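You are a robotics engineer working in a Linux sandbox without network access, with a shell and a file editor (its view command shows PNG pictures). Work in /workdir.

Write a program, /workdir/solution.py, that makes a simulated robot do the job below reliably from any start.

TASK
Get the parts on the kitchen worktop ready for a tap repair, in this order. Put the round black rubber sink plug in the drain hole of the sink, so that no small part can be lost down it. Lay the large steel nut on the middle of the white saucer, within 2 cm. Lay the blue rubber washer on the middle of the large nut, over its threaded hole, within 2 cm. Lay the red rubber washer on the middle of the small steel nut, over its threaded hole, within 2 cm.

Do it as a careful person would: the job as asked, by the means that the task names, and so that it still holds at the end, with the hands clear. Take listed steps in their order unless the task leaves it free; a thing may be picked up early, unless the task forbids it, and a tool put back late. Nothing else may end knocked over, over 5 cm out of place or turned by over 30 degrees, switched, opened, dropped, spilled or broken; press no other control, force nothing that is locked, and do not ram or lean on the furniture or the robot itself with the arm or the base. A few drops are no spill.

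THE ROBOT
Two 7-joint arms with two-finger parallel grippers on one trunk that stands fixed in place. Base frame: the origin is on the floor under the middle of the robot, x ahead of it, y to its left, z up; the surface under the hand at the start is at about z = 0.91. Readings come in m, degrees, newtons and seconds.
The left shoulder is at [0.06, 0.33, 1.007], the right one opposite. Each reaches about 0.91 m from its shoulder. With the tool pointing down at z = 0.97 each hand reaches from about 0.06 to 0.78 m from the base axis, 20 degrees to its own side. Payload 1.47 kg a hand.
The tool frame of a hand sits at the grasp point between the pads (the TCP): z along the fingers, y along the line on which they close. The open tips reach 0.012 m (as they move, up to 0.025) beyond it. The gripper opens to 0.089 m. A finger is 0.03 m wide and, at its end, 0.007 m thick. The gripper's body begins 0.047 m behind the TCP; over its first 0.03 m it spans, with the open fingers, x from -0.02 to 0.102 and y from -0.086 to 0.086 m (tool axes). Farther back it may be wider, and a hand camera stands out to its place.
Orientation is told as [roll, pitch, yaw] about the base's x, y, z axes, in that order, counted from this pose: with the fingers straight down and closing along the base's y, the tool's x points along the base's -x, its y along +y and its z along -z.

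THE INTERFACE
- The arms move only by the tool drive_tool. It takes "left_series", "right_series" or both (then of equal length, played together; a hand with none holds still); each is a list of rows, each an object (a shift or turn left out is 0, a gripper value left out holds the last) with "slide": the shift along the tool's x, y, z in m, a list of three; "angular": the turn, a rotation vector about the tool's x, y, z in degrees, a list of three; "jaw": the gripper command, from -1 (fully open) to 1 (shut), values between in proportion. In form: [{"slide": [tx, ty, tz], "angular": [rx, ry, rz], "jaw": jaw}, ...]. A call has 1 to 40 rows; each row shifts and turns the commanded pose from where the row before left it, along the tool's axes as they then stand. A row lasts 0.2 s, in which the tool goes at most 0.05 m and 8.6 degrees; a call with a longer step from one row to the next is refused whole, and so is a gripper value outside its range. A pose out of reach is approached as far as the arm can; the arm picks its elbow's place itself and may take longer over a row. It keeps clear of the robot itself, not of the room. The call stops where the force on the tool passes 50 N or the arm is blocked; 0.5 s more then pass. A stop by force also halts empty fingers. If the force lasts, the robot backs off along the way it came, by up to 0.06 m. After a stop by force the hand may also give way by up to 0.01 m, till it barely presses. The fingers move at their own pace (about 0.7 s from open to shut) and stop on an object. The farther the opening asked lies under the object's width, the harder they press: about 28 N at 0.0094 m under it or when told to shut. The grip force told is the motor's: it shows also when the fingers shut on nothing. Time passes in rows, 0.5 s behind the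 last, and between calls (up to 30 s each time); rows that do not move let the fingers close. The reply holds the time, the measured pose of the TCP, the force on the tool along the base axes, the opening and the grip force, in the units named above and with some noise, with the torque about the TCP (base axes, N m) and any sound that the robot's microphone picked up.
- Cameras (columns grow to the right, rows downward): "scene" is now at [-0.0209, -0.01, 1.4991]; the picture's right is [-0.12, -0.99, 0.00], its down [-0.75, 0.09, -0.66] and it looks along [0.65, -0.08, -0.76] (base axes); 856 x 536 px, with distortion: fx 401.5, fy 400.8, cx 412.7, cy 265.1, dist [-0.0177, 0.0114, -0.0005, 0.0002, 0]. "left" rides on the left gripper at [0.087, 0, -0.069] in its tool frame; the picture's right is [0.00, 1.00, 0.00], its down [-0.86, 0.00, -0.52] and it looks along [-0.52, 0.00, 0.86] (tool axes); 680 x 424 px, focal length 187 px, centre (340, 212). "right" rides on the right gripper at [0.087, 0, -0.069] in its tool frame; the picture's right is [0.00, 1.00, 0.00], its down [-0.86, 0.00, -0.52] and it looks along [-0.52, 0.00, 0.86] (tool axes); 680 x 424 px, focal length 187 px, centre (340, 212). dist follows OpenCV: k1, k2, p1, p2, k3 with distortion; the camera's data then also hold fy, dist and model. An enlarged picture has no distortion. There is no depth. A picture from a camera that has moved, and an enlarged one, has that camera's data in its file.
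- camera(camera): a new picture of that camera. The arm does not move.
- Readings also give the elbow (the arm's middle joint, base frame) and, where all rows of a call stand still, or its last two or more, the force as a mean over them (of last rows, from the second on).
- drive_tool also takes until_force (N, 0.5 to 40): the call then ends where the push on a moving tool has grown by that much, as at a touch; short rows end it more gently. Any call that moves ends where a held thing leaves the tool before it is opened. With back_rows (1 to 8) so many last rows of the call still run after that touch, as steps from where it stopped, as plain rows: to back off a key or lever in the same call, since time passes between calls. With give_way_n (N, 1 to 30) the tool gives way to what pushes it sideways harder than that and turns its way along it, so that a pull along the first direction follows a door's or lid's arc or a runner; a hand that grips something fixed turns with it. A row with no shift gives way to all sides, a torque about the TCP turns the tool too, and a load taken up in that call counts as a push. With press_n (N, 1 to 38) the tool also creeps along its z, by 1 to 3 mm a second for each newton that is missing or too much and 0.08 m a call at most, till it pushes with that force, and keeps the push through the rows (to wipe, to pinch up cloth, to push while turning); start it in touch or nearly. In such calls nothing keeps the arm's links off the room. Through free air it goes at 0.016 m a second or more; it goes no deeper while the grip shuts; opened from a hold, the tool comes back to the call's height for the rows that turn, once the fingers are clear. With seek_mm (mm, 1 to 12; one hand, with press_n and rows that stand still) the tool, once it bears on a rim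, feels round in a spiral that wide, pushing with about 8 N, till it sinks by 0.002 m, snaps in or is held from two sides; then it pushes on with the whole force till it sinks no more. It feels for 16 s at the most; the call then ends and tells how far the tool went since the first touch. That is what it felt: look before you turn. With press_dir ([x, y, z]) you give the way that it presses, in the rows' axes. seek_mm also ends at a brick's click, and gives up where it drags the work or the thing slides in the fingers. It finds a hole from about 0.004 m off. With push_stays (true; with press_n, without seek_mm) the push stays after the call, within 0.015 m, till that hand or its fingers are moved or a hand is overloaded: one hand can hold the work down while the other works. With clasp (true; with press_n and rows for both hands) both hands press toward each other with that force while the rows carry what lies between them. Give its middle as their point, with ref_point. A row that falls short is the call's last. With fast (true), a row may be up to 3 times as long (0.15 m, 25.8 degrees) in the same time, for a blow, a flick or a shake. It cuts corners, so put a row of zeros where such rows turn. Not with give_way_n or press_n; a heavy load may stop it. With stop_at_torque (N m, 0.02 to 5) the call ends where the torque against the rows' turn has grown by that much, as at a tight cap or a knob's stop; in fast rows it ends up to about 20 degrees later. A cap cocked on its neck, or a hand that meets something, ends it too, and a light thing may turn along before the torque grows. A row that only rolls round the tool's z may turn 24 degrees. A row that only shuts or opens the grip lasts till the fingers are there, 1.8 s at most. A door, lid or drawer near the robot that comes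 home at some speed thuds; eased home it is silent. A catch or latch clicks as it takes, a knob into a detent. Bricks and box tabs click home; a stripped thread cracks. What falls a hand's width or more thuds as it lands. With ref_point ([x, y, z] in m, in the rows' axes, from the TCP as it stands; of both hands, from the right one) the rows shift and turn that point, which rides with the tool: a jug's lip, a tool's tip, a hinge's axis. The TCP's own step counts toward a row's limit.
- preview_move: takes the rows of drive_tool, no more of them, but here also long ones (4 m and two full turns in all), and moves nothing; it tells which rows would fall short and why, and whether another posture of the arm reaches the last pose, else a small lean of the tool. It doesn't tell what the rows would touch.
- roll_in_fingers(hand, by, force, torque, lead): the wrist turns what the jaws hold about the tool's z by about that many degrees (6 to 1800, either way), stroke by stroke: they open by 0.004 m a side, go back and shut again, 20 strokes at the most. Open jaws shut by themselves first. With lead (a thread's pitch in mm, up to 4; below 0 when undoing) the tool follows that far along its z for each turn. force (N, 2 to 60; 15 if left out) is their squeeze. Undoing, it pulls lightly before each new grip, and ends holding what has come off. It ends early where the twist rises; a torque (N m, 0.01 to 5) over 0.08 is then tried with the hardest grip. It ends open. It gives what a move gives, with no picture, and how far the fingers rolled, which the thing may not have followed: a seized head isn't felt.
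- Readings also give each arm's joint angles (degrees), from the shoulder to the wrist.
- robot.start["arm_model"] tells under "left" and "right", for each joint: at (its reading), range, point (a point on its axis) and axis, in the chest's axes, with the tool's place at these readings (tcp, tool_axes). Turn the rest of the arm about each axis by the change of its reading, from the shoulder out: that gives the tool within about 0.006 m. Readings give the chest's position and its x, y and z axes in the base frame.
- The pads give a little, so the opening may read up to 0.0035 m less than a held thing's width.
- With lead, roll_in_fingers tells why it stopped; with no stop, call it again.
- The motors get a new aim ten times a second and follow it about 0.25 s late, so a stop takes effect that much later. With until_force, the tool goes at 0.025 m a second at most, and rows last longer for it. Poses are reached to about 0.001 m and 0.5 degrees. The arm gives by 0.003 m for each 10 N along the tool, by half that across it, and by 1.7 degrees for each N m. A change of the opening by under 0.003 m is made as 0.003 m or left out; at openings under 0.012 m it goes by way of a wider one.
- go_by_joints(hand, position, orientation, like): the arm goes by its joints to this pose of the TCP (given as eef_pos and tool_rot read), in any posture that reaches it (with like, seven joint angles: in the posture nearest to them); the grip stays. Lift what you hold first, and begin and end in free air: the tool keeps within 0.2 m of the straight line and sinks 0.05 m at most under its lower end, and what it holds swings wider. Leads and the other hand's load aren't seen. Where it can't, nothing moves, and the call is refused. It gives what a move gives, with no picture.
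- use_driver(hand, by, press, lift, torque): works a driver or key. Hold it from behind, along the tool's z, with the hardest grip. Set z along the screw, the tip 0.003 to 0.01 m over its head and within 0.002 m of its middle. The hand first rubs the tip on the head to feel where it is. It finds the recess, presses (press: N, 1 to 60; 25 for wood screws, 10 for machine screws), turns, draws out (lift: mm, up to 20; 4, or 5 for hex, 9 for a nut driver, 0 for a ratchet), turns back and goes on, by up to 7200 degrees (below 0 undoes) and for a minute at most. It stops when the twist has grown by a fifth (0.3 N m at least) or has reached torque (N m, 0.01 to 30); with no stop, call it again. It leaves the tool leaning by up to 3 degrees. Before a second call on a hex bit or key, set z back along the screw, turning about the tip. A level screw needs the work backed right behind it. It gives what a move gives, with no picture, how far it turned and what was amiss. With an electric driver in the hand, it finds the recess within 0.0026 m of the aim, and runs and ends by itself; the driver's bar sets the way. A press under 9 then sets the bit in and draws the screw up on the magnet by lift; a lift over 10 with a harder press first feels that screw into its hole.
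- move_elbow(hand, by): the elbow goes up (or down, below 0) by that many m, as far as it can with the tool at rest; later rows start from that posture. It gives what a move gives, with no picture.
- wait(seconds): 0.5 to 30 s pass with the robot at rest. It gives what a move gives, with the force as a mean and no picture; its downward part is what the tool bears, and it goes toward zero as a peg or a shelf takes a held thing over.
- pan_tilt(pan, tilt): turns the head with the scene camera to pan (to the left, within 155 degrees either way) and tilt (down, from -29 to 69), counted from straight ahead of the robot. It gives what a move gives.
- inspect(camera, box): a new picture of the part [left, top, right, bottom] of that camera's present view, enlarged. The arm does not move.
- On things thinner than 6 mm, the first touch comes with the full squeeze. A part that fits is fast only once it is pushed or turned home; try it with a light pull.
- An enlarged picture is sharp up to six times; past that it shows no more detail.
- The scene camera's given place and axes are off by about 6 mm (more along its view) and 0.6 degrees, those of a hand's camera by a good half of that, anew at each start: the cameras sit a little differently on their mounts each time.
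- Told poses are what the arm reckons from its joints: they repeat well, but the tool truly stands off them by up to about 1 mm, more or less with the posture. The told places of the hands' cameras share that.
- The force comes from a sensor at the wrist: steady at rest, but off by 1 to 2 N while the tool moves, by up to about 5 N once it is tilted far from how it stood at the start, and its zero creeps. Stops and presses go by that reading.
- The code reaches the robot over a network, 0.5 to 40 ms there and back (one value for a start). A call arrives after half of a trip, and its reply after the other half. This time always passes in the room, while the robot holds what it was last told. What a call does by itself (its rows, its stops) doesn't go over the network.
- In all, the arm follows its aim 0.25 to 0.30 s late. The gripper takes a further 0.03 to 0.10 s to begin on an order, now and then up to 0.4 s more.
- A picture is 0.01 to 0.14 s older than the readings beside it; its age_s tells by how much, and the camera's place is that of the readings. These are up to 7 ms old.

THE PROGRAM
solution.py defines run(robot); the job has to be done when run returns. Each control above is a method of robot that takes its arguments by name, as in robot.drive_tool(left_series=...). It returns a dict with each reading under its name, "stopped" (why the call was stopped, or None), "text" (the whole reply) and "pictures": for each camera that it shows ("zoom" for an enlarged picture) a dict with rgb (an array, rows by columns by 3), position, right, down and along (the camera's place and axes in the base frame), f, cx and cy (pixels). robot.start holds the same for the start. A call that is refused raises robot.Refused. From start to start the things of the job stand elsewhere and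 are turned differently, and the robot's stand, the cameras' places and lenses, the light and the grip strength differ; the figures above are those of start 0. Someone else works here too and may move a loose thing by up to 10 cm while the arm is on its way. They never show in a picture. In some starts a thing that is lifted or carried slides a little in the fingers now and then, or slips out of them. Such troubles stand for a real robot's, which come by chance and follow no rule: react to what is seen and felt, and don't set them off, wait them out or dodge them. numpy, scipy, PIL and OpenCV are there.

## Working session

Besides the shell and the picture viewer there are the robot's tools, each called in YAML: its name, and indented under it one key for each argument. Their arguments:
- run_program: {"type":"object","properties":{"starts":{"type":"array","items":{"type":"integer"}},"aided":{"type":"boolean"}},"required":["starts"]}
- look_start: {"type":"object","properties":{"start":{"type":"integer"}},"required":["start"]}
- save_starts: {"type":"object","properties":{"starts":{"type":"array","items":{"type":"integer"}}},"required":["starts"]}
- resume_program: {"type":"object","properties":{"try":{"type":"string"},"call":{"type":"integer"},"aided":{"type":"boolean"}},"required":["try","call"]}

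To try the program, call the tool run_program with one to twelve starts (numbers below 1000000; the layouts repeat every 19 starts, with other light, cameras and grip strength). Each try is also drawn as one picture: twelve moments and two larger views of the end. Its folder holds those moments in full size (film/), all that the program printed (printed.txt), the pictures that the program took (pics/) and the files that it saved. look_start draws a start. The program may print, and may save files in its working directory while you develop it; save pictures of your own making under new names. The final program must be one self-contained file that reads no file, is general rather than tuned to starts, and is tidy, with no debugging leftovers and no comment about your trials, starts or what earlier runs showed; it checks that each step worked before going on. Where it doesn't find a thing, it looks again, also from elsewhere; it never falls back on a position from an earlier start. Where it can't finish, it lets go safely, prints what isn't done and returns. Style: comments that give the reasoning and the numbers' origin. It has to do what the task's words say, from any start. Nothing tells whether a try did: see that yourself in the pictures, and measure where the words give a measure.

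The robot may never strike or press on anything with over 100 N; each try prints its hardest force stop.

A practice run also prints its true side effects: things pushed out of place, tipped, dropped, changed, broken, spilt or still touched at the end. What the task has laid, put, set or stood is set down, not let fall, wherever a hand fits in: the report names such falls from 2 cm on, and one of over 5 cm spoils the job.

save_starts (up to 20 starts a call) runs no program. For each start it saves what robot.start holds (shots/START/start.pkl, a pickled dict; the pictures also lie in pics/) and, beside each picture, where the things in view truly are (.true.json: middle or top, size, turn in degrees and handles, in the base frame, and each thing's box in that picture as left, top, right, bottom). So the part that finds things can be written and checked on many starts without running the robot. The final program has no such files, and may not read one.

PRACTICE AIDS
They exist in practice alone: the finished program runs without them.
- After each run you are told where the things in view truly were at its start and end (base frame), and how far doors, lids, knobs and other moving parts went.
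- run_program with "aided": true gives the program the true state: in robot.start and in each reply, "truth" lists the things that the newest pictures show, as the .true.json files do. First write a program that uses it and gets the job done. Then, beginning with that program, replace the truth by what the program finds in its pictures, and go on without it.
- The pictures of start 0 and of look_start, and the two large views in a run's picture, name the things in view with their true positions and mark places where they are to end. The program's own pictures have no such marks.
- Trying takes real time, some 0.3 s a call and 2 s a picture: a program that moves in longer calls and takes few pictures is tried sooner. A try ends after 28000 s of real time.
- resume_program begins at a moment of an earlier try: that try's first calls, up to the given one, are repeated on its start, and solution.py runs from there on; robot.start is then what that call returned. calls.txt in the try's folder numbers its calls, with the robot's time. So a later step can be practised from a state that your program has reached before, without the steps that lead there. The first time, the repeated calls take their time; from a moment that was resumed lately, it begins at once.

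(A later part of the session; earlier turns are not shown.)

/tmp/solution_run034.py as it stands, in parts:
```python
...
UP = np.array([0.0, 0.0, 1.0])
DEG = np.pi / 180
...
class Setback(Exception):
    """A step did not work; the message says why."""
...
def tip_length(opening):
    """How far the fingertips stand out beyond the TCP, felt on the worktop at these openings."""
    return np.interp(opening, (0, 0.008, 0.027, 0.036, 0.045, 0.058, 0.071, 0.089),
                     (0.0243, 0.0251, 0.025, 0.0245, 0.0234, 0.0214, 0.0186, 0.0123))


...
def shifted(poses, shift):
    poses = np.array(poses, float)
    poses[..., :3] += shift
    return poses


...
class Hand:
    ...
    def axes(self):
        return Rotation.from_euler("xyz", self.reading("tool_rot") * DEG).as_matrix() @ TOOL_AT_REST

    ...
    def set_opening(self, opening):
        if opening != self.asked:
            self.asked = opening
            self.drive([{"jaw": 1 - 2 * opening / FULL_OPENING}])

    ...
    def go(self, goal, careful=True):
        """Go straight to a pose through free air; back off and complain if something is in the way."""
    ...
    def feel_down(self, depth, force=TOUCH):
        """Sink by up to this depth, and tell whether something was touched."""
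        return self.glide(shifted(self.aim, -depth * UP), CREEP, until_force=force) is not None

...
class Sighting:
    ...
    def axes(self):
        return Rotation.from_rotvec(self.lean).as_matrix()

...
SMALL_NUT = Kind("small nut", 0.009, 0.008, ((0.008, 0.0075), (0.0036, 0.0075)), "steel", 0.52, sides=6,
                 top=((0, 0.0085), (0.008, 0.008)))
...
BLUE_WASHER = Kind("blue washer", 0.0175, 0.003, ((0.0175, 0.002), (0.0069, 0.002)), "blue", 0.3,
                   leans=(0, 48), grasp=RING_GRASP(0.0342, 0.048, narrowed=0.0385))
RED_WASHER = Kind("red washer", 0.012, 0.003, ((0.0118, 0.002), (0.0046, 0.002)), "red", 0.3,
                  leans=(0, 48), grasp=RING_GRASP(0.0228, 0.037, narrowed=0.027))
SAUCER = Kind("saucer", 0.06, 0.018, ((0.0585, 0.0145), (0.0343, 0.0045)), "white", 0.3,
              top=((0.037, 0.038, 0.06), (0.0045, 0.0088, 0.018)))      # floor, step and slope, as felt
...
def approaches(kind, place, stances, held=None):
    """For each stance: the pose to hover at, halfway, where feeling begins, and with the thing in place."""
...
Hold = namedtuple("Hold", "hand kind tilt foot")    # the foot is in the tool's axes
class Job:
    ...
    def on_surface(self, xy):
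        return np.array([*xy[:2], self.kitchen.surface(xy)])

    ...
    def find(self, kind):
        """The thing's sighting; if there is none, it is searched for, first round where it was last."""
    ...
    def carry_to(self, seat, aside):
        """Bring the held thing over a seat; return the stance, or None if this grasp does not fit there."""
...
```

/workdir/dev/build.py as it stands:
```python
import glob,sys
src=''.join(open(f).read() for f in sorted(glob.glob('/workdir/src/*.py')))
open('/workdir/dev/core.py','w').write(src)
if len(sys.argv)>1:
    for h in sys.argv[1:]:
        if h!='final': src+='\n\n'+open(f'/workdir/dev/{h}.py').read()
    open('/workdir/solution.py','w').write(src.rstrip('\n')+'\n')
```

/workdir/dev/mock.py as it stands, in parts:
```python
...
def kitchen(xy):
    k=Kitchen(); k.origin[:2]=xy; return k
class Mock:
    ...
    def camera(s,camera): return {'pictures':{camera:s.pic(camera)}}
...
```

```bash
cd /workdir; cat > dev/t_edge.py <<'E'
# experiment: stand the washers on edge on purpose, to practise the recovery
STEPS = STEPS[1:]
ATTEMPTS = 14
_PLACES = {BLUE_WASHER: ['free', 'by saucer'], RED_WASHER: ['by nut', 'by saucer', 'front']}
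_line_up, _pick = Job.line_up, Job.pick
def _pk(self, kind, seat):
    if kind in _PLACES: object.__setattr__(kind.grasp, 'tilts', range(-32, -31) if _PLACES[kind] else range(-32, 33, 8))
    return _pick(self, kind, seat)
Job.pick = _pk
def _stand(self, target):
    hand, kind, tilt, foot = self.held
    if not _PLACES.get(kind): return _line_up(self, target)
    what = _PLACES[kind].pop(0); rng = np.random.default_rng(len(self.robot.log))
    for _ in range(300):
        a = rng.uniform(0, 6.28); d = np.array([np.cos(a), np.sin(a), 0]); o = self.kitchen.origin
        p = {'free': o + (rng.uniform(-.2, 0), rng.uniform(-.9, -.55), 0), 'by saucer': self.find(SAUCER).foot + (0.067 + kind.radius * 1.3) * d,
             'by nut': self.find(SMALL_NUT).foot + 0.04 * d, 'front': o + (-.26, rng.uniform(-.9, -.55), 0)}[what]
        p = self.on_surface(p)
        if p[0] - o[0] > -.265 and all(np.linalg.norm((p - s.foot)[:2]) > k.radius + 0.022 for k, s in self.known.items()): break
    self.held = self.held._replace(tilt=58 * DEG, foot=np.array([-0.015, 0, tip_length(kind.grasp.width)]))
    stance = self.carry_to(Sighting(p), 0)
    if stance is None: print('no stance'); self.held = Hold(hand, kind, tilt, foot); return _line_up(self, target)
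    hover, _, near, _ = approaches(kind, Sighting(p), stance, self.held.foot)[0]
    hand.go(near); hand.feel_down(0.02); hand.set_opening(kind.grasp.opening); self.robot.wait(seconds=1)
    hand.go(shifted(hand.aim, 0.05 * UP)); self.robot.camera(camera=hand.name)
    t = self.robot.T[_NAMES[kind.name]]
    print('STOOD', len(self.robot.log), kind.name, what, np.round(t['centre'], 3), 'tilt', t['tilt'], 'head', round(stance[0, 0] / DEG))
    raise Setback('dropped')
Job.line_up = _stand
_tip = Job.tip_over
def _tp(self, hand, kind, washer):
    t = self.robot.T[_NAMES[kind.name]]; print('  TIP', len(self.robot.log), washer.foot.round(3), washer.axes[:, 2].round(2), 'true', np.round(t['centre'], 3), t['tilt'])
    try: _tip(self, hand, kind, washer)
    finally: t = self.robot.T[_NAMES[kind.name]]; print('   ->', len(self.robot.log), np.round(t['centre'], 3), t['tilt'])
Job.tip_over = _tp
E
python3 dev/build.py log check verb t_edge
```

```text
(no output)
```

run_program:
  starts: [271,274]
  aided: true

```text
start 271: the program ran to its end; ended at 503 s after 313 calls; force stops 0; side effects: none; picture: runs/035_start271/film.png
truly, at the start (base frame, m): sink plug middle [0.693, -0.082, 0.925], turned -66.0 degrees; sink outlet top [0.525, 0.345, 0.767], turned -90.0 degrees; m sixteen nut middle [0.298, -0.31, 0.916], turned 167.0 degrees; saucer middle [0.558, -0.339, 0.919], turned -119.0 degrees; trap washer middle [0.283, -0.432, 0.911], turned -11.0 degrees; hose washer middle [0.316, -0.501, 0.911], turned 100.0 degrees; m ten nut middle [0.412, -0.37, 0.914], turned -21.0 degrees; key tag middle [0.32, -0.447, 0.911], turned 0.0 degrees; dishwasher start key middle [0.248, -0.315, 0.815], slid to -0.0 (shut 0.0, open 0.003);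 kettle lid middle [0.661, -0.639, 1.136], turned to -0.0 degrees (shut 0.0, open 82.0); sponge middle [0.582, 0.6, 0.926]; kettle switch middle [0.58, -0.707, 0.948], turned to 0.0 degrees (shut 0.0, open 14.0); tea towel middle [0.021, 0.615, 1.019], its own corners [[0.029, 0.648, 0.643], [0.017, 0.59, 0.647], [-0.019, 0.6, 1.242], [0.023, 0.649, 1.228]], 4% lying open; kettle middle [0.666, -0.664, 1.03], turned -78.0 degrees; bottle cap middle [0.715, 0.6, 1.165], turned -48.0 degrees; dish cloth middle [0.608, 0.105, 0.997], its own corners [[0.633, 0.07, 0.944], [0.598, 0.156, 0.957], [0.579, 0.151, 0.958], [0.611, 0.064, 0.945]], 20% lying open
truly, at the end (base frame, m): sink plug middle [0.693, -0.082, 0.925], turned -66.0 degrees; m sixteen nut middle [0.556, -0.34, 0.921], turned 146.0 degrees; saucer middle [0.557, -0.341, 0.919], turned -123.0 degrees; trap washer middle [0.558, -0.34, 0.929], turned -36.0 degrees; hose washer middle [0.412, -0.37, 0.919], turned -66.0 degrees; m ten nut middle [0.412, -0.37, 0.914], turned -21.0 degrees; key tag middle [0.32, -0.447, 0.911], turned 0.0 degrees; dishwasher start key middle [0.248, -0.315, 0.815], slid to -0.0 (shut 0.0, open 0.003); dishwasher rinse key middle [0.248, -0.226, 0.835], slid to -0.0 (shut 0.0, open 0.003); dishwasher quick key middle [0.248, -0.188, 0.835], slid to -0.0 (shut 0.0, open 0.003); checked hand towel middle [-0.108, 0.621, 1.023], its own corners [[-0.215, 0.61, 0.655], [-0.053, 0.595, 0.656], [-0.126, 0.571, 1.222], [-0.098, 0.649, 1.219]], 5% lying open; cutlery drawer middle [0.448, -0.74, 0.797], slid to 0.0 (shut 0.0, open 0.42); kettle switch middle [0.58, -0.707, 0.948], turned to 0.0 degrees (shut 0.0, open 14.0); dishwasher eco key middle [0.248, -0.15, 0.835], slid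 to -0.0 (shut 0.0, open 0.003)
truly, parts that move: dishwasher start key slides from 0 (shut) to 3 (open) mm: -0 at the start, -0 to -0 on the way, -0 at the end; kettle lid turns from 0 (shut) to 82 (open) degrees: -0 at the start, -0 to -0 on the way, -0 at the end; kettle switch turns from 0 (shut) to 14 (open) degrees: 0 at the start, 0 to 0 on the way, 0 at the end; cutlery drawer slides from 0 (shut) to 420 (open) mm: 0 at the start, 0 to 0 on the way, 0 at the end; tap lever turns from 0 (shut) to 28 (open) degrees: -0 at the start, -0 to -0 on the way, -0 at the end; dishwasher rinse key slides from 0 (shut) to 3 (open) mm: -0 at the start, -0 to -0 on the way, -0 at the end; dishwasher quick key slides from 0 (shut) to 3 (open) mm: -0 at the start, -0 to -0 on the way, -0 at the end; dishwasher door turns from 0 (shut) to 89 (open) degrees: 0 at the start, 0 to 0 on the way, 0 at the end
Setback: the fingers missed the large nut.
The large nut is on the saucer, 0.001 m from its middle.
The blue washer is on the large nut, 0.001 m from its middle.
STOOD 158 red washer by nut [ 0.455 -0.384  0.911] tilt 180 head 24
Setback: dropped.
STOOD 180 red washer by saucer [ 0.632 -0.261  0.921] tilt 90 head 18
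Setback: dropped.
Setback: the red washer is not where it was seen.
  TIP 218 [ 0.631 -0.262  0.91 ] [ 0.97  0.24 -0.  ] true [ 0.632 -0.261  0.921] 90
   -> 224 [ 0.645 -0.258  0.911] 180
Setback: it slipped out of the fingers.
STOOD 277 red washer front [ 0.263 -0.377  0.911] tilt 180 head 270
Setback: dropped.
Setback: the red washer is not where it was seen.
The red washer is on the small nut, 0.000 m from its middle.
cpu 63 wall 482

start 274: the program ran to its end; ended at 216 s after 132 calls; force stops 0; side effects: none; picture: runs/035_start274/film.png
truly, at the start (base frame, m): sink plug middle [0.733, 0.071, 0.925], turned 35.0 degrees; sink outlet top [0.525, 0.345, 0.767], turned -90.0 degrees; m sixteen nut middle [0.26, -0.281, 0.916], turned 24.0 degrees; saucer middle [0.532, -0.236, 0.919], turned -137.0 degrees; trap washer middle [0.369, -0.392, 0.911], turned 124.0 degrees; hose washer middle [0.285, -0.577, 0.911], turned 95.0 degrees; m ten nut middle [0.347, -0.339, 0.914], turned 57.0 degrees; sponge middle [0.582, 0.6, 0.926]; key tag middle [0.32, -0.46, 0.911], turned 0.0 degrees; washing-up liquid bottle middle [0.715, 0.6, 1.04], turned -48.0 degrees; dishwasher start key middle [0.248, -0.315, 0.815], slid to -0.0 (shut 0.0, open 0.003); hand soap bottle middle [0.798, 0.574, 1.001], turned -20.0 degrees; dish cloth middle [0.608, 0.105, 0.997], its own corners [[0.633, 0.07, 0.944], [0.598, 0.156, 0.957], [0.579, 0.151, 0.958], [0.611, 0.064, 0.945]], 20% lying open
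truly, at the end (base frame, m): sink plug middle [0.733, 0.071, 0.925], turned 35.0 degrees; sink outlet top [0.525, 0.345, 0.767], turned -90.0 degrees; m sixteen nut middle [0.532, -0.234, 0.921], turned 0.0 degrees; saucer middle [0.532, -0.236, 0.919], turned -137.0 degrees; trap washer middle [0.53, -0.235, 0.929], turned 1.0 degrees; hose washer middle [0.347, -0.339, 0.919], turned 16.0 degrees; m ten nut middle [0.347, -0.339, 0.914], turned 57.0 degrees; key tag middle [0.32, -0.46, 0.911], turned 0.0 degrees; dishwasher start key middle [0.248, -0.315, 0.815], slid to -0.0 (shut 0.0, open 0.003); cutlery drawer middle [0.448, -0.74, 0.797], slid to 0.0 (shut 0.0, open 0.42); kettle switch middle [0.58, -0.707, 0.948], turned to 0.0 degrees (shut 0.0, open 14.0); checked hand towel middle [-0.108, 0.621, 1.023], its own corners [[-0.215, 0.61, 0.655], [-0.053, 0.595, 0.656], [-0.126, 0.571, 1.222], [-0.098, 0.649, 1.219]], 5% lying open; sponge middle [0.582, 0.6, 0.926]; kettle middle [0.666, -0.664, 1.03], turned -78.0 degrees; kettle base middle [0.66, -0.635, 0.921], turned -78.0 degrees; kettle lid middle [0.661, -0.639, 1.136], turned to -0.0 degrees (shut 0.0, open 82.0)
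truly, parts that move: dishwasher start key slides from 0 (shut) to 3 (open) mm: -0 at the start, -0 to -0 on the way, -0 at the end; kettle switch turns from 0 (shut) to 14 (open) degrees: 0 at the start, 0 to 0 on the way, 0 at the end; cutlery drawer slides from 0 (shut) to 420 (open) mm: 0 at the start, 0 to 0 on the way, 0 at the end; tap lever turns from 0 (shut) to 28 (open) degrees: -0 at the start, -0 to -0 on the way, -0 at the end; dishwasher door turns from 0 (shut) to 89 (open) degrees: 0 at the start, 0 to 0 on the way, 0 at the end; portion drawer slides from 0 (shut) to 420 (open) mm: 0 at the start, 0 to 0 on the way, 0 at the end; dishwasher rinse key slides from 0 (shut) to 3 (open) mm: -0 at the start, -0 to -0 on the way, -0 at the end; dishwasher quick key slides from 0 (shut) to 3 (open) mm: -0 at the start, -0 to -0 on the way, -0 at the end
The large nut is on the saucer, 0.001 m from its middle.
The blue washer is on the large nut, 0.003 m from its middle.
The red washer is on the small nut, 0.001 m from its middle.
cpu 25 wall 206
```

```bash
cd /workdir; python3 - <<'E'
s=open('dev/t_edge.py').read()
a=s.index('def _pk'); b=s.index('def _stand')
s=s[:a]+'''_grasps = Job.grasps
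def _gr(self, hand, kind, seat):
    stances, merits = _grasps(self, hand, kind, seat)
    if _PLACES.get(kind): merits = merits - 1.0 * (np.abs(stances[:, 1] / DEG + 32) > 1)
    return stances, merits
Job.grasps = _gr
'''+s[b:]
s=s.replace("_PLACES = {BLUE_WASHER: ['free', 'by saucer'], RED_WASHER: ['by nut', 'by saucer', 'front']}","_PLACES = {BLUE_WASHER: ['free', 'by saucer', 'by saucer'], RED_WASHER: ['by nut', 'by saucer', 'by nut', 'front']}")
s=s.replace("if not _PLACES.get(kind): return _line_up","if not _PLACES.get(kind) or abs(tilt / DEG + 32) > 1: return _line_up")
s=s.replace("ATTEMPTS = 14","ATTEMPTS = 16")
open('dev/t_edge.py','w').write(s)
E
python3 dev/build.py log check verb t_edge
```

```text
(no output)
```

run_program:
  starts: [273,275,278]
  aided: true

```text
start 273: the program ran to its end; ended at 452 s after 254 calls; force stops 0; side effects: none; picture: runs/036_start273/film.png
truly, at the start (base frame, m): sink plug middle [0.73, -0.151, 0.925], turned -170.0 degrees; sink outlet top [0.575, 0.295, 0.767], turned -90.0 degrees; m sixteen nut middle [0.49, -0.422, 0.916], turned 166.0 degrees; saucer middle [0.517, -0.317, 0.919], turned -166.0 degrees; trap washer middle [0.316, -0.274, 0.911], turned -55.0 degrees; hose washer middle [0.437, -0.469, 0.911], turned -67.0 degrees; m ten nut middle [0.302, -0.471, 0.914], turned -31.0 degrees; dishwasher start key middle [0.298, -0.365, 0.815], slid to -0.0 (shut 0.0, open 0.003); bottle cap middle [0.765, 0.55, 1.165], turned -48.0 degrees; dishwasher rinse key middle [0.298, -0.276, 0.835], slid to -0.0 (shut 0.0, open 0.003); key tag middle [0.37, -0.637, 0.911], turned 0.0 degrees; dishwasher quick key middle [0.298, -0.238, 0.835], slid to -0.0 (shut 0.0, open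 0.003); sponge middle [0.632, 0.55, 0.926]; dishwasher eco key middle [0.298, -0.2, 0.835], slid to -0.0 (shut 0.0, open 0.003); washing-up liquid bottle middle [0.765, 0.55, 1.04], turned -48.0 degrees; dishwasher power key middle [0.298, -0.157, 0.835], slid to -0.0 (shut 0.0, open 0.003)
truly, at the end (base frame, m): sink plug middle [0.73, -0.151, 0.925], turned -170.0 degrees; sink outlet top [0.575, 0.295, 0.767], turned -90.0 degrees; m sixteen nut middle [0.516, -0.321, 0.921], turned 152.0 degrees; saucer middle [0.516, -0.322, 0.919], turned -169.0 degrees; trap washer middle [0.515, -0.321, 0.929], turned -163.0 degrees; hose washer middle [0.303, -0.47, 0.919], turned -132.0 degrees; m ten nut middle [0.302, -0.471, 0.914], turned -31.0 degrees; key tag middle [0.37, -0.637, 0.911], turned 0.0 degrees; dishwasher start key middle [0.298, -0.365, 0.815], slid to -0.0 (shut 0.0, open 0.003); dishwasher rinse key middle [0.298, -0.276, 0.835], slid to -0.0 (shut 0.0, open 0.003); dishwasher quick key middle [0.298, -0.238, 0.835], slid to -0.0 (shut 0.0, open 0.003); dishwasher eco key middle [0.298, -0.2, 0.835], slid to -0.0 (shut 0.0, open 0.003); dishwasher power key middle [0.298, -0.157, 0.835], slid to -0.0 (shut 0.0, open 0.003); dish cloth middle [0.658, 0.055, 0.997], its own corners [[0.683, 0.02, 0.944], [0.648, 0.106, 0.957], [0.629, 0.101, 0.958], [0.661, 0.014, 0.945]], 20% lying open; cutlery drawer middle [0.498, -0.79, 0.797], slid to 0.0 (shut 0.0, open 0.42)
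truly, parts that move: dishwasher start key slides from 0 (shut) to 3 (open) mm: -0 at the start, -0 to -0 on the way, -0 at the end; dishwasher rinse key slides from 0 (shut) to 3 (open) mm: -0 at the start, -0 to -0 on the way, -0 at the end; dishwasher quick key slides from 0 (shut) to 3 (open) mm: -0 at the start, -0 to -0 on the way, -0 at the end; dishwasher eco key slides from 0 (shut) to 3 (open) mm: -0 at the start, -0 to -0 on the way, -0 at the end; dishwasher power key slides from 0 (shut) to 3 (open) mm: -0 at the start, -0 to -0 on the way, -0 at the end; soap pump slides from 0 (shut) to 13 (open) mm: -0 at the start, -0 to -0 on the way, -0 at the end; cutlery drawer slides from 0 (shut) to 420 (open) mm: 0 at the start, 0 to 0 on the way, 0 at the end; tap lever turns from 0 (shut) to 28 (open) degrees: -0 at the start, -0 to -0 on the way, -0 at the end
The large nut is on the saucer, 0.000 m from its middle.
STOOD 92 blue washer free [ 0.375 -0.383  0.911] tilt 180 head 318
Setback: dropped.
The blue washer is on the large nut, 0.001 m from its middle.
STOOD 137 red washer by nut [ 0.366 -0.437  0.911] tilt 0 head 24
Setback: dropped.
STOOD 161 red washer by saucer [ 0.517 -0.184  0.923] tilt 90 head 42
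Setback: dropped.
Setback: the red washer is not where it was seen.
  TIP 174 [ 0.518 -0.183  0.912] [ 0.86  0.51 -0.  ] true [ 0.517 -0.184  0.923] 90
   -> 180 [ 0.529 -0.178  0.913] 0
STOOD 200 red washer by nut [ 0.355 -0.487  0.921] tilt 90 head 288
Setback: dropped.
  TIP 203 [ 0.357 -0.486  0.91 ] [ 0.1 -1.  -0. ] true [ 0.355 -0.487  0.921] 90
   -> 210 [ 0.35  -0.475  0.911] 180
STOOD 230 red washer front [ 0.331 -0.349  0.911] tilt 180 head 48
Setback: dropped.
The red washer is on the small nut, 0.001 m from its middle.
cpu 64 wall 422

start 275: the program ran to its end; ended at 865 s after 391 calls; force stops 0; side effects: none; picture: runs/036_start275/film.png
truly, at the start (base frame, m): sink plug middle [0.559, -0.168, 0.925], turned -106.0 degrees; sink outlet top [0.525, 0.295, 0.767], turned -90.0 degrees; m sixteen nut middle [0.255, -0.561, 0.916], turned -64.0 degrees; saucer middle [0.305, -0.3, 0.919], turned -179.0 degrees; trap washer middle [0.273, -0.387, 0.911], turned -84.0 degrees; hose washer middle [0.294, -0.674, 0.911], turned -159.0 degrees; m ten nut middle [0.471, -0.625, 0.914], turned -111.0 degrees; key tag middle [0.32, -0.576, 0.911], turned 0.0 degrees; sponge middle [0.582, 0.55, 0.926]; tea towel middle [0.021, 0.565, 1.019], its own corners [[0.029, 0.598, 0.643], [0.017, 0.54, 0.647], [-0.019, 0.55, 1.242], [0.023, 0.599, 1.228]], 4% lying open; washing-up liquid bottle middle [0.715, 0.55, 1.04], turned -48.0 degrees; kettle middle [0.666, -0.714, 1.03], turned -78.0 degrees; kettle cord middle [0.747, -0.316, 0.945]; kettle switch middle [0.58, -0.757, 0.948], turned to 0.0 degrees (shut 0.0, open 14.0)
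truly, at the end (base frame, m): sink plug middle [0.559, -0.168, 0.925], turned -106.0 degrees; sink outlet top [0.525, 0.295, 0.767], turned -90.0 degrees; m sixteen nut middle [0.307, -0.296, 0.921], turned -31.0 degrees; saucer middle [0.307, -0.295, 0.919], turned -179.0 degrees; trap washer middle [0.29, -0.287, 0.926], turned -111.0 degrees; hose washer middle [0.294, -0.674, 0.911], turned -159.0 degrees; key tag middle [0.32, -0.576, 0.911], turned 0.0 degrees; tea towel middle [0.021, 0.565, 1.019], its own corners [[0.029, 0.598, 0.643], [0.017, 0.54, 0.647], [-0.019, 0.55, 1.242], [0.023, 0.599, 1.228]], 4% lying open; dishwasher rinse key middle [0.248, -0.276, 0.835], slid to -0.0 (shut 0.0, open 0.003); sponge middle [0.582, 0.55, 0.926]; dishwasher quick key middle [0.248, -0.238, 0.835], slid to -0.0 (shut 0.0, open 0.003); dishwasher eco key middle [0.248, -0.2, 0.835], slid to -0.0 (shut 0.0, open 0.003); checked hand towel middle [-0.108, 0.571, 1.023], its own corners [[-0.215, 0.56, 0.655], [-0.053, 0.545, 0.656], [-0.126, 0.521, 1.222], [-0.098, 0.599, 1.219]], 5% lying open; dish cloth middle [0.608, 0.055, 0.997], its own corners [[0.633, 0.02, 0.944], [0.598, 0.106, 0.957], [0.579, 0.101, 0.958], [0.611, 0.014, 0.945]], 20% lying open; dishwasher power key middle [0.248, -0.157, 0.835], slid to -0.0 (shut 0.0, open 0.003)
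truly, parts that move: kettle switch turns from 0 (shut) to 14 (open) degrees: 0 at the start, 0 to 0 on the way, 0 at the end; cutlery drawer slides from 0 (shut) to 420 (open) mm: 0 at the start, 0 to 0 on the way, 0 at the end; tap lever turns from 0 (shut) to 28 (open) degrees: -0 at the start, -0 to -0 on the way, -0 at the end; dishwasher eco key slides from 0 (shut) to 3 (open) mm: -0 at the start, -0 to -0 on the way, -0 at the end; dishwasher power key slides from 0 (shut) to 3 (open) mm: -0 at the start, -0 to -0 on the way, -0 at the end; portion drawer slides from 0 (shut) to 420 (open) mm: 0 at the start, 0 to 0 on the way, 0 at the end; dishwasher door turns from 0 (shut) to 89 (open) degrees: 0 at the start, 0 to 0 on the way, 0 at the end; kettle lid turns from 0 (shut) to 82 (open) degrees: -0 at the start, -0 to -0 on the way, -0 at the end
The large nut is on the saucer, 0.000 m from its middle.
Setback: the fingers missed the blue washer.
STOOD 87 blue washer free [ 0.342 -0.588  0.927] tilt 90 head 354
Setback: dropped.
  TIP 90 [ 0.343 -0.588  0.91 ] [ 1.  -0.1 -0. ] true [ 0.342 -0.588  0.927] 90
   -> 96 [ 0.361 -0.591  0.911] 0
STOOD 117 blue washer by saucer [ 0.258 -0.362  0.927] tilt 90 head 72
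Setback: dropped.
  TIP 122 [ 0.258 -0.362  0.91 ] [0.32 0.95 0.  ] true [ 0.258 -0.362  0.927] 90
   -> 123 [ 0.258 -0.362  0.927] 90
Setback: no clear way for the right hand.
  TIP 147 [ 0.258 -0.362  0.91 ] [ 0.32  0.95 -0.  ] true [ 0.258 -0.362  0.927] 90
   -> 147 [ 0.258 -0.362  0.927] 90
Setback: no clear way for the right hand.
  TIP 175 [ 0.258 -0.362  0.91 ] [0.29 0.96 0.  ] true [ 0.258 -0.362  0.927] 90
   -> 180 [ 0.262 -0.349  0.921] 34
STOOD 205 blue washer by saucer [ 0.336 -0.393  0.911] tilt 180 head 90
Setback: dropped.
Setback: the fingers missed the blue washer.
Setback: the fingers missed the blue washer.
Setback: the fingers missed the blue washer.
Setback: the fingers missed the blue washer.
Setback: the fingers missed the blue washer.
Setback: it slipped out of the fingers.
Setback: no hand could be lined up with the blue washer.
Setback: no hand could be lined up with the blue washer.
Setback: no hand could be lined up with the blue washer.
Setback: no hand could be lined up with the blue washer.
Setback: no hand could be lined up with the blue washer.
Setback: no hand could be lined up with the blue washer.
Not done: the blue washer is not on the large nut.
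Not done: the red washer is not on the small nut.
cpu 339 wall 939

start 278: the program ran to its end; ended at 531 s after 289 calls; force stops 0; side effects: none; picture: runs/036_start278/film.png
truly, at the start (base frame, m): sink plug middle [0.735, 0.205, 0.925], turned -30.0 degrees; sink outlet top [0.525, 0.445, 0.767], turned -90.0 degrees; m sixteen nut middle [0.375, -0.476, 0.916], turned -140.0 degrees; saucer middle [0.567, -0.277, 0.919], turned 173.0 degrees; trap washer middle [0.371, -0.102, 0.911], turned -92.0 degrees; hose washer middle [0.376, -0.352, 0.911], turned -159.0 degrees; m ten nut middle [0.299, -0.524, 0.914], turned 87.0 degrees; tap lever middle [0.623, 0.126, 1.064], turned to -0.0 degrees (shut 0.0, open 28.0); key tag middle [0.32, -0.494, 0.911], turned 0.0 degrees; dishwasher start key middle [0.248, -0.215, 0.815], slid to -0.0 (shut 0.0, open 0.003); dish cloth middle [0.608, 0.205, 0.997], its own corners [[0.633, 0.17, 0.944], [0.598, 0.256, 0.957], [0.579, 0.251, 0.958], [0.611, 0.164, 0.945]], 20% lying open
truly, at the end (base frame, m): sink plug middle [0.735, 0.205, 0.925], turned -30.0 degrees; sink outlet top [0.525, 0.445, 0.767], turned -90.0 degrees; m sixteen nut middle [0.568, -0.277, 0.921], turned -144.0 degrees; saucer middle [0.567, -0.277, 0.919], turned 173.0 degrees; trap washer middle [0.567, -0.277, 0.929], turned -160.0 degrees; hose washer middle [0.3, -0.525, 0.919], turned 143.0 degrees; m ten nut middle [0.299, -0.524, 0.914], turned 87.0 degrees; key tag middle [0.32, -0.494, 0.911], turned 0.0 degrees; dish cloth middle [0.608, 0.205, 0.997], its own corners [[0.633, 0.17, 0.944], [0.598, 0.256, 0.957], [0.579, 0.251, 0.958], [0.611, 0.164, 0.945]], 20% lying open; tap lever middle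 [0.623, 0.126, 1.064], turned to -0.0 degrees (shut 0.0, open 28.0); cutlery drawer middle [0.448, -0.64, 0.797], slid to 0.0 (shut 0.0, open 0.42); dishwasher start key middle [0.248, -0.215, 0.815], slid to -0.0 (shut 0.0, open 0.003); kettle switch middle [0.58, -0.607, 0.948], turned to 0.0 degrees (shut 0.0, open 14.0); portion drawer middle [0.443, -0.64, 0.673], slid to 0.0 (shut 0.0, open 0.42); kettle middle [0.666, -0.564, 1.03], turned -78.0 degrees
truly, parts that move: tap lever turns from 0 (shut) to 28 (open) degrees: -0 at the start, -0 to -0 on the way, -0 at the end; dishwasher start key slides from 0 (shut) to 3 (open) mm: -0 at the start, -0 to -0 on the way, -0 at the end; kettle switch turns from 0 (shut) to 14 (open) degrees: 0 at the start, 0 to 0 on the way, 0 at the end; cutlery drawer slides from 0 (shut) to 420 (open) mm: 0 at the start, 0 to 0 on the way, 0 at the end; kettle lid turns from 0 (shut) to 82 (open) degrees: -0 at the start, -0 to -0 on the way, -0 at the end; portion drawer slides from 0 (shut) to 420 (open) mm: 0 at the start, 0 to 0 on the way, 0 at the end; dishwasher door turns from 0 (shut) to 89 (open) degrees: 0 at the start, 0 to 0 on the way, 0 at the end
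The large nut is on the saucer, 0.000 m from its middle.
Setback: it slipped out of the fingers.
Setback: it slipped out of the fingers.
Setback: it slipped out of the fingers.
The blue washer is on the large nut, 0.001 m from its middle.
Setback: it slipped out of the fingers.
STOOD 175 red washer by nut [ 0.314 -0.569  0.911] tilt 180 head 246
Setback: dropped.
Setback: it slipped out of the fingers.
STOOD 210 red washer by nut [ 0.313 -0.58   0.921] tilt 90 head 0
Setback: dropped.
  TIP 215 [ 0.313 -0.583  0.91 ] [ 1.  0. -0.] true [ 0.313 -0.58   0.921] 90
   -> 221 [ 0.326 -0.58   0.911] 0
STOOD 245 red washer front [ 0.264 -0.17   0.911] tilt 0 head 90
Setback: dropped.
Setback: it slipped out of the fingers.
The red washer is on the small nut, 0.001 m from its middle.
cpu 79 wall 500
```

```bash
cd /workdir/dev; cat q.py calls.py show.py | head -70; cat ../runs/036_start275/verb.txt | tail -52
```

```text
"q.py RUN name a b: the sightings of one kind between two calls"
import sys; sys.path.insert(0,'/workdir/dev')
from data import *
a,b=int(sys.argv[3]),int(sys.argv[4])
for p in pictures(sys.argv[1]):
    for c,n,around,reach,eye,s in p['queries']:
        if sys.argv[2] in n and a<=c<=b:
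            t=p['T'].get(NAMES[n]); k=KINDS[n]
            if s:
                g=Sighting(*s); e=g.foot+g.axes[:,2]*k.height/2
                if t: e=(e-t['centre'])*1000
            print(p['id'],c,p['cam'][0],n if not sys.argv[2] else '',reach,s and f'{"err" if t else "at"} {e.round(1 if t else 4)} lean {(g.lean[:2]/DEG).round()} size {g.size:.3f} fit {g.fit:.2f}',*(['true tilt',t.get('tilt')] if t else []))
import pickle,sys,glob,numpy as np
np.set_printoptions(suppress=True,linewidth=200)
d=glob.glob(f'/workdir/runs/{sys.argv[1]}*')[0]
L=pickle.load(open(d+'/log.pkl','rb'))['log']
a,b=(int(sys.argv[2]),int(sys.argv[3])) if len(sys.argv)>2 else (0,len(L))
for i,(n,ar,r) in list(enumerate(L))[a:b+1]:
    h='left' if 'left_series' in ar or ar.get('hand')=='left' else 'right'
    T=[(t['centre'],t['tilt']) for t in r.get('truth') or [] if len(sys.argv)>4 and sys.argv[4] in t['name'] and 'tilt' in t]
    if n in('drive_tool','move_elbow'):
        rows=ar.get(h+'_series',[])
        print(i,'%.0f'%r['t'],h[0],len(rows),('jaw' if rows and 'jaw' in rows[0] else ar.get('until_force','')),np.round(r[h+'_eef_pos'],4),np.round(r[h+'_tool_rot']),*(['q',np.round(r[h+'_joint angles']).astype(int)] if len(sys.argv)<5 else []),'w',r[h+'_width'],'G',r[h+'_grip_force'],'F',np.round(r[h+'_force'],1),(r['stopped'] or '').split(':')[-1][:45].split(';')[0],*T)
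    else: print(i,n,ar.get('camera',''),*T)
import sys; sys.path.insert(0,'/workdir/dev')
from data import *
ids=sys.argv[3:]; cols=int(sys.argv[1]); w=int(sys.argv[2]); ims=[]
P={p['id']:p for r in sorted({i[:7] for i in ids}) for p in pictures(r[:3]+'_start'+r[3:].strip('_')) if p['id'] in ids}
for i in ids:
    p=P[i]; im=(255*(p['rgb']/255)**0.7).astype('u1')[:,:,::-1].copy()
    for k in LOOSE:
        f=foot(p,k) if 'truth' in p else None
        if f is not None:
            u,v=project(p,f)
            if abs(u)<2000 and abs(v)<2000: cv2.putText(im,k.name[:2],(int(u),int(v)),0,0.5,(255,0,255),1)
    im=cv2.resize(im,(w,int(w*.625)),interpolation=cv2.INTER_AREA); cv2.putText(im,i,(4,14),0,0.45,(0,255,255),1); ims.append(im)
while len(ims)%cols: ims.append(ims[0]*0)
cv2.imwrite('/workdir/dev/t.png',np.vstack([np.hstack(ims[i:i+cols]) for i in range(0,len(ims),cols)]))
  #199 r [-0.192 -0.725  0.965] [90. 58. -0.] m 0.012
  #207 r [-0.189 -0.69   0.976] [75.  0. -0.] m 0.036
  #220 r [-0.184 -0.692  0.978] [-60.   4.  -2.] m 0.031
  #223 r [-0.192 -0.688  0.978] [-60.  -4.   2.] m 0.033
  #236 r [-0.188 -0.696  0.977] [-90.  -5.   0.] m 0.026
  #249 r [-0.19  -0.688  0.978] [-60.  -4.   2.] m 0.019
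  #262 r [-0.187 -0.693  0.978] [-30.   5.   4.] m 0.016
  #275 r [-0.18  -0.692  0.977] [-90.  -5.   0.] m 0.012
  #289 r [-0.304 -0.817  1.02 ] [0. 0. 0.] m 0.041
  #292 l [-0.244  0.063  1.02 ] [0. 0. 0.] m 0.037
  #294 r [-0.266 -0.595  1.151] [20.  0.  0.] m 0.074
  #297 r [-0.257 -0.575  0.985] [-16.  32.  -2.] m 0.006
  #302 r [-0.252 -0.578  0.986] [151. -27.  -4.] m 0.002
  #306 r [-0.256 -0.577  0.99 ] [-1. 25. -5.] m 0.008
  #309 r [-0.256 -0.575  0.985] [-16.  32.  -2.] m 0.002
  #314 r [-0.252 -0.577  0.986] [151. -27.  -4.] m 0.002
  #318 r [-0.256 -0.582  0.991] [ 0. 25. -0.] m 0.008
  #323 r [-0.304 -0.817  1.1  ] [0. 0. 0.] m 0.041
  #325 r [-0.26  -0.606  1.15 ] [40.  0.  0.] m 0.073
  #327 r [-0.304 -0.817  1.1  ] [0. 0. 0.] m 0.041
  #329 r [-0.261 -0.606  1.15 ] [40.  0.  0.] m 0.073
  #331 r [-0.304 -0.817  1.1  ] [0. 0. 0.] m 0.041
  #333 r [-0.261 -0.606  1.15 ] [40.  0.  0.] m 0.073
  #335 r [-0.304 -0.817  1.1  ] [0. 0. 0.] m 0.041
  #337 r [-0.261 -0.606  1.15 ] [40.  0.  0.] m 0.073
  #339 r [-0.304 -0.817  1.1  ] [0. 0. 0.] m 0.041
  #341 r [-0.261 -0.606  1.15 ] [40.  0.  0.] m 0.073
  #343 r [-0.304 -0.817  1.1  ] [0. 0. 0.] m 0.041
  #345 r [-0.261 -0.606  1.15 ] [40.  0.  0.] m 0.073
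  #347 r [-0.304 -0.817  1.1  ] [0. 0. 0.] m 0.041
  #349 r [-0.261 -0.606  1.15 ] [40.  0.  0.] m 0.073
  #351 r [-0.304 -0.817  1.1  ] [0. 0. 0.] m 0.041
  #353 r [-0.261 -0.606  1.15 ] [40.  0.  0.] m 0.073
  #355 r [-0.304 -0.817  1.1  ] [0. 0. 0.] m 0.041
  #357 r [-0.261 -0.606  1.15 ] [40.  0.  0.] m 0.073
  #359 r [-0.304 -0.817  1.1  ] [0. 0. 0.] m 0.041
  #361 r [-0.261 -0.606  1.15 ] [40.  0.  0.] m 0.073
  #363 r [-0.304 -0.817  1.1  ] [0. 0. 0.] m 0.041
  #365 r [-0.261 -0.606  1.15 ] [40.  0.  0.] m 0.073
  #367 r [-0.304 -0.817  1.1  ] [0. 0. 0.] m 0.041
  #369 r [-0.261 -0.606  1.15 ] [40.  0.  0.] m 0.073
  #371 r [-0.304 -0.817  1.1  ] [0. 0. 0.] m 0.041
  #373 r [-0.261 -0.606  1.15 ] [40.  0.  0.] m 0.073
  #375 r [-0.304 -0.817  1.1  ] [0. 0. 0.] m 0.041
  #377 r [-0.261 -0.606  1.15 ] [40.  0.  0.] m 0.073
  #379 r [-0.304 -0.817  1.1  ] [0. 0. 0.] m 0.041
  #381 r [-0.261 -0.606  1.15 ] [40.  0.  0.] m 0.073
  #383 r [-0.304 -0.817  1.1  ] [0. 0. 0.] m 0.041
  #385 r [-0.261 -0.606  1.15 ] [40.  0.  0.] m 0.073
  #387 r [-0.304 -0.817  1.1  ] [0. 0. 0.] m 0.041
  #389 r [-0.261 -0.606  1.15 ] [40.  0.  0.] m 0.073
  #391 r [-0.304 -0.817  1.1  ] [0. 0. 0.] m 0.041
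```

```bash
cd /workdir/dev; export OMP_NUM_THREADS=1; python3 q.py 036_start275 blue 205 326 | cut -c1-140; python3 calls.py 036_start275 207 236 trap | cut -c1-170;  python3 calls.py 036_start275 280 291 trap | cut -c1-170
```

```text
036_275/237 205 r  0.17 err [-1.  -0.5  0.5] lean [0. 0.] size 1.039 fit 0.83 true tilt 180
036_275/240 208 r  0.03 err [-0.9 -0.6  0.5] lean [0. 0.] size 1.026 fit 0.93 true tilt 180
036_275/242 210 r  0.03 err [-0.5  0.2  2. ] lean [-5.  0.] size 1.000 fit 0.87 true tilt 180
036_275/254 221 r  0.03 err [ 0.8 -1.   2. ] lean [5. 0.] size 1.013 fit 0.84 true tilt 180
036_275/257 224 r  0.03 err [ 1. -1.  2.] lean [5. 0.] size 1.013 fit 0.76 true tilt 180
036_275/259 226 r  0.03 err [ 1.  -0.9  2. ] lean [5. 0.] size 1.013 fit 0.76 true tilt 180
036_275/271 237 r  0.03 err [ 0.3 -1.4  2. ] lean [5. 0.] size 1.013 fit 0.71 true tilt 180
036_275/273 239 r  0.03 err [ 0.4 -1.6  2. ] lean [5. 0.] size 1.013 fit 0.72 true tilt 180
036_275/285 250 r  0.03 err [ 0.7 -0.7  2. ] lean [5. 0.] size 1.013 fit 0.75 true tilt 180
036_275/287 252 r  0.03 err [ 0.8 -0.6  2. ] lean [5. 0.] size 1.013 fit 0.76 true tilt 180
036_275/299 263 r  0.03 err [ 1.1 -0.1  2. ] lean [5. 0.] size 1.013 fit 0.86 true tilt 180
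036_275/301 265 r  0.03 err [ 1.3 -0.2  2. ] lean [5. 0.] size 1.013 fit 0.86 true tilt 180
036_275/313 276 r  0.03 err [ 0.3 -1.9  2. ] lean [5. 0.] size 1.013 fit 0.71 true tilt 180
036_275/315 278 r  0.03 err [ 0.5 -2.   2. ] lean [5. 0.] size 1.013 fit 0.70 true tilt 180
036_275/324 287 r  0.17 err [-0.   0.7  0.2] lean [-10. -35.] size 1.026 fit 0.54 true tilt 145
036_275/332 294 r  0.03 err [-1.3  0.6 -1.3] lean [-10. -30.] size 1.013 fit 0.74 true tilt 145
036_275/336 298 r  0.03 err [-0.1  0.2 -2.1] lean [-10. -25.] size 1.026 fit 0.69 true tilt 145
036_275/342 303 r  0.03 err [-5.2  1.3  2.2] lean [ -5. -25.] size 0.987 fit 0.62 true tilt 145
036_275/346 307 r  0.03 err [-0.7  0.6 -1.3] lean [-10. -30.] size 1.013 fit 0.74 true tilt 145
036_275/349 310 r  0.03 err [ 0.1  0.5 -2.1] lean [-10. -25.] size 1.026 fit 0.67 true tilt 145
036_275/355 315 r  0.03 err [-5.9  1.8  2.3] lean [  0. -25.] size 0.987 fit 0.56 true tilt 145
036_275/359 319 r  0.03 err [-0.6  0.3 -1.3] lean [-10. -30.] size 1.013 fit 0.73 true tilt 145
036_275/366 325 r  0.03 err [-1.5  0.8 -1.3] lean [-10. -30.] size 1.013 fit 0.76 true tilt 145
207 inspect right ([0.336, -0.393, 0.911], 180)
208 inspect right ([0.336, -0.393, 0.911], 180)
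209 332 r 1 10 [ 0.3357 -0.3929  0.9758] [  -0.    0. -105.] w 0.0481 G 0.1 F [-0.3  0.2 -0.4]  ([0.336, -0.393, 0.911], 180)
210 inspect right ([0.336, -0.393, 0.911], 180)
211 335 r 4 10 [ 0.3357 -0.3907  0.9436] [   1.   -5. -105.] w 0.0481 G 0.0 F [-0.8  0.2 -0.1]  ([0.336, -0.393, 0.911], 180)
212 337 r 5 2.5 [ 0.3364 -0.3912  0.9352] [   1.   -5. -105.] w 0.0481 G 0.5 F [-0.9  0.3  0.5]  the force on the tool changed by as much as  ([0.336, -0.393, 0.911], 180
213 338 r 1 jaw [ 0.3355 -0.3904  0.9358] [   1.   -5. -105.] w 0.0392 G 1.0 F [-1.6  0.   2.1]  ([0.336, -0.393, 0.911], 180)
214 339 r 2 2.5 [ 0.3356 -0.3903  0.9358] [   1.   -5. -105.] w 0.0392 G 0.4 F [-1.1  0.2  0.6]  the force on the tool changed by as much as  ([0.336, -0.393, 0.911], 180
215 340 r 1 jaw [ 0.3359 -0.3901  0.9377] [   1.   -5. -105.] w 0.0316 G 1.3 F [-1.9  0.3  3.5]  ([0.336, -0.393, 0.911], 180)
216 342 r 1 jaw [ 0.3357 -0.3901  0.9379] [   1.   -5. -105.] w 0.0481 G 0.1 F [-0.5  0.2 -0.5]  ([0.335, -0.393, 0.911], 180)
217 342 r 1 10 [ 0.336  -0.391   0.9446] [   1.   -5. -105.] w 0.0481 G 0.0 F [-0.7  0.4 -0.5]  ([0.335, -0.393, 0.911], 180)
218 344 r 4 10 [ 0.3347 -0.3874  0.9774] [   1.   -5. -105.] w 0.0481 G 0.1 F [-0.4  0.3 -0.5]  ([0.335, -0.393, 0.911], 180)
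219 349 r 17  [ 0.3404 -0.3949  0.9776] [  2.   4. 120.] w 0.0481 G 0.1 F [-0.4  0.1 -0.4]  ([0.335, -0.393, 0.911], 180)
220 inspect right ([0.335, -0.393, 0.911], 180)
221 inspect right ([0.335, -0.393, 0.911], 180)
222 352 r 2  [ 0.3313 -0.391   0.9773] [ -3.  -4. 120.] w 0.0481 G 0.1 F [ 0.   0.  -0.4]  ([0.335, -0.393, 0.911], 180)
223 inspect right ([0.335, -0.393, 0.911], 180)
224 inspect right ([0.335, -0.393, 0.911], 180)
225 355 r 1 10 [ 0.331  -0.3912  0.9776] [ -3.  -4. 120.] w 0.0481 G 0.1 F [-0.4  0.3 -0.3]  ([0.335, -0.393, 0.911], 180)
226 inspect right ([0.335, -0.393, 0.911], 180)
227 358 r 4 10 [ 0.3317 -0.3882  0.9447] [ -2.  -4. 120.] w 0.0481 G 0.1 F [0.1 0.  0.1]  ([0.335, -0.393, 0.911], 180)
228 360 r 5 2.5 [ 0.3318 -0.3885  0.9356] [ -2.  -4. 120.] w 0.0481 G 0.0 F [-0.5  0.5  0.1]  the force on the tool changed by as much as  ([0.335, -0.393, 0.911], 180)
229 361 r 1 jaw [ 0.3318 -0.3887  0.9364] [ -2.  -4. 120.] w 0.0383 G 0.1 F [-0.7 -0.4  2. ]  ([0.335, -0.393, 0.911], 180)
230 362 r 1 2.5 [ 0.3316 -0.3886  0.9365] [ -2.  -4. 120.] w 0.0383 G 0.1 F [-0.9  0.5  0.8]  the force on the tool changed by as much as  ([0.335, -0.393, 0.911], 180)
231 363 r 1 jaw [ 0.3317 -0.3887  0.9378] [ -2.  -4. 120.] w 0.0313 G 2.7 F [-1.2 -0.1  2.2]  ([0.337, -0.392, 0.912], 178)
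232 364 r 1 jaw [ 0.3314 -0.3883  0.9362] [ -2.  -4. 120.] w 0.0483 G 0.1 F [-0.4  0.4 -0.2]  ([0.338, -0.392, 0.911], 180)
233 364 r 1 10 [ 0.3312 -0.3883  0.9449] [ -2.  -4. 120.] w 0.0483 G 0.1 F [-0.5  0.3  0.2]  ([0.338, -0.392, 0.911], 180)
234 366 r 4 10 [ 0.332  -0.3923  0.9779] [ -2.  -4. 120.] w 0.0483 G 0.1 F [-0.4  0.2 -0.3]  ([0.338, -0.392, 0.911], 180)
235 368 r 4  [ 0.3364 -0.3989  0.9776] [ 0. -5. 90.] w 0.0483 G 0.1 F [-0.7  0.8  0.2]  ([0.338, -0.392, 0.911], 180)
236 inspect right ([0.338, -0.392, 0.911], 180)
280 426 r 5 2.5 [ 0.3446 -0.3911  0.9344] [ 0. -5. 90.] w 0.0481 G 0.0 F [-0.6  0.2  0.6]  the force on the tool changed by as much as  ([0.344, -0.387, 0.911], 180)
281 427 r 1 jaw [ 0.345  -0.3912  0.9354] [ 0. -5. 90.] w 0.0381 G 0.0 F [0.4 0.3 2.6]  ([0.344, -0.387, 0.911], 180)
282 428 r 1 2.5 [ 0.3449 -0.3912  0.9355] [ 0. -5. 90.] w 0.0381 G 0.0 F [-0.6  0.3  0.9]  the force on the tool changed by as much as  ([0.344, -0.387, 0.911], 180)
283 429 r 1 jaw [ 0.3448 -0.3912  0.9358] [ 0. -5. 90.] w 0.0356 G 11.6 F [-0.8  0.3  0.9]  ([0.345, -0.387, 0.912], 180)
284 430 r 1 10 [ 0.3444 -0.3909  0.945 ] [ 0. -5. 90.] w 0.0356 G 10.5 F [-0.5  0.1 -0.4]  ([0.344, -0.387, 0.921], 180)
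285 432 r 4 10 [ 0.3448 -0.3943  0.9775] [ 0. -5. 90.] w 0.0356 G 11.8 F [-0.5 -0.1 -0.4]  ([0.345, -0.39, 0.953], 180)
286 434 r 10  [ 0.2832 -0.2936  0.9943] [ -0.  -0. 162.] w 0.03 G 0.1 F [-0.5  0.  -0.1]  the held thing left the tool ([0.29, -0.287, 0.926], 145)
287 inspect right ([0.29, -0.287, 0.926], 145)
288 438 r 9  [ 0.2193 -0.5214  1.0204] [  -0.   -0. -180.] w 0.03 G 0.1 F [-0.7  0.1 -0.6]  ([0.29, -0.287, 0.926], 145)
289 439 r 0  [ 0.22   -0.5213  1.0208] [  -0.   -0. -180.] w 0.03 G 0.0 F [-0.4 -0.2 -0.4]  ([0.29, -0.287, 0.926], 145)
290 440 l 1 jaw [0.2802 0.3594 1.0199] [  -0.   -0. -180.] w 0.0475 G 0.1 F [0.  0.2 0.3]  ([0.29, -0.287, 0.926], 145)
291 453 l 1  [0.2802 0.3594 1.02  ] [  -0.   -0. -180.] w 0.0475 G 0.0 F [0.  0.2 0.2]  ([0.29, -0.287, 0.926], 145)
```

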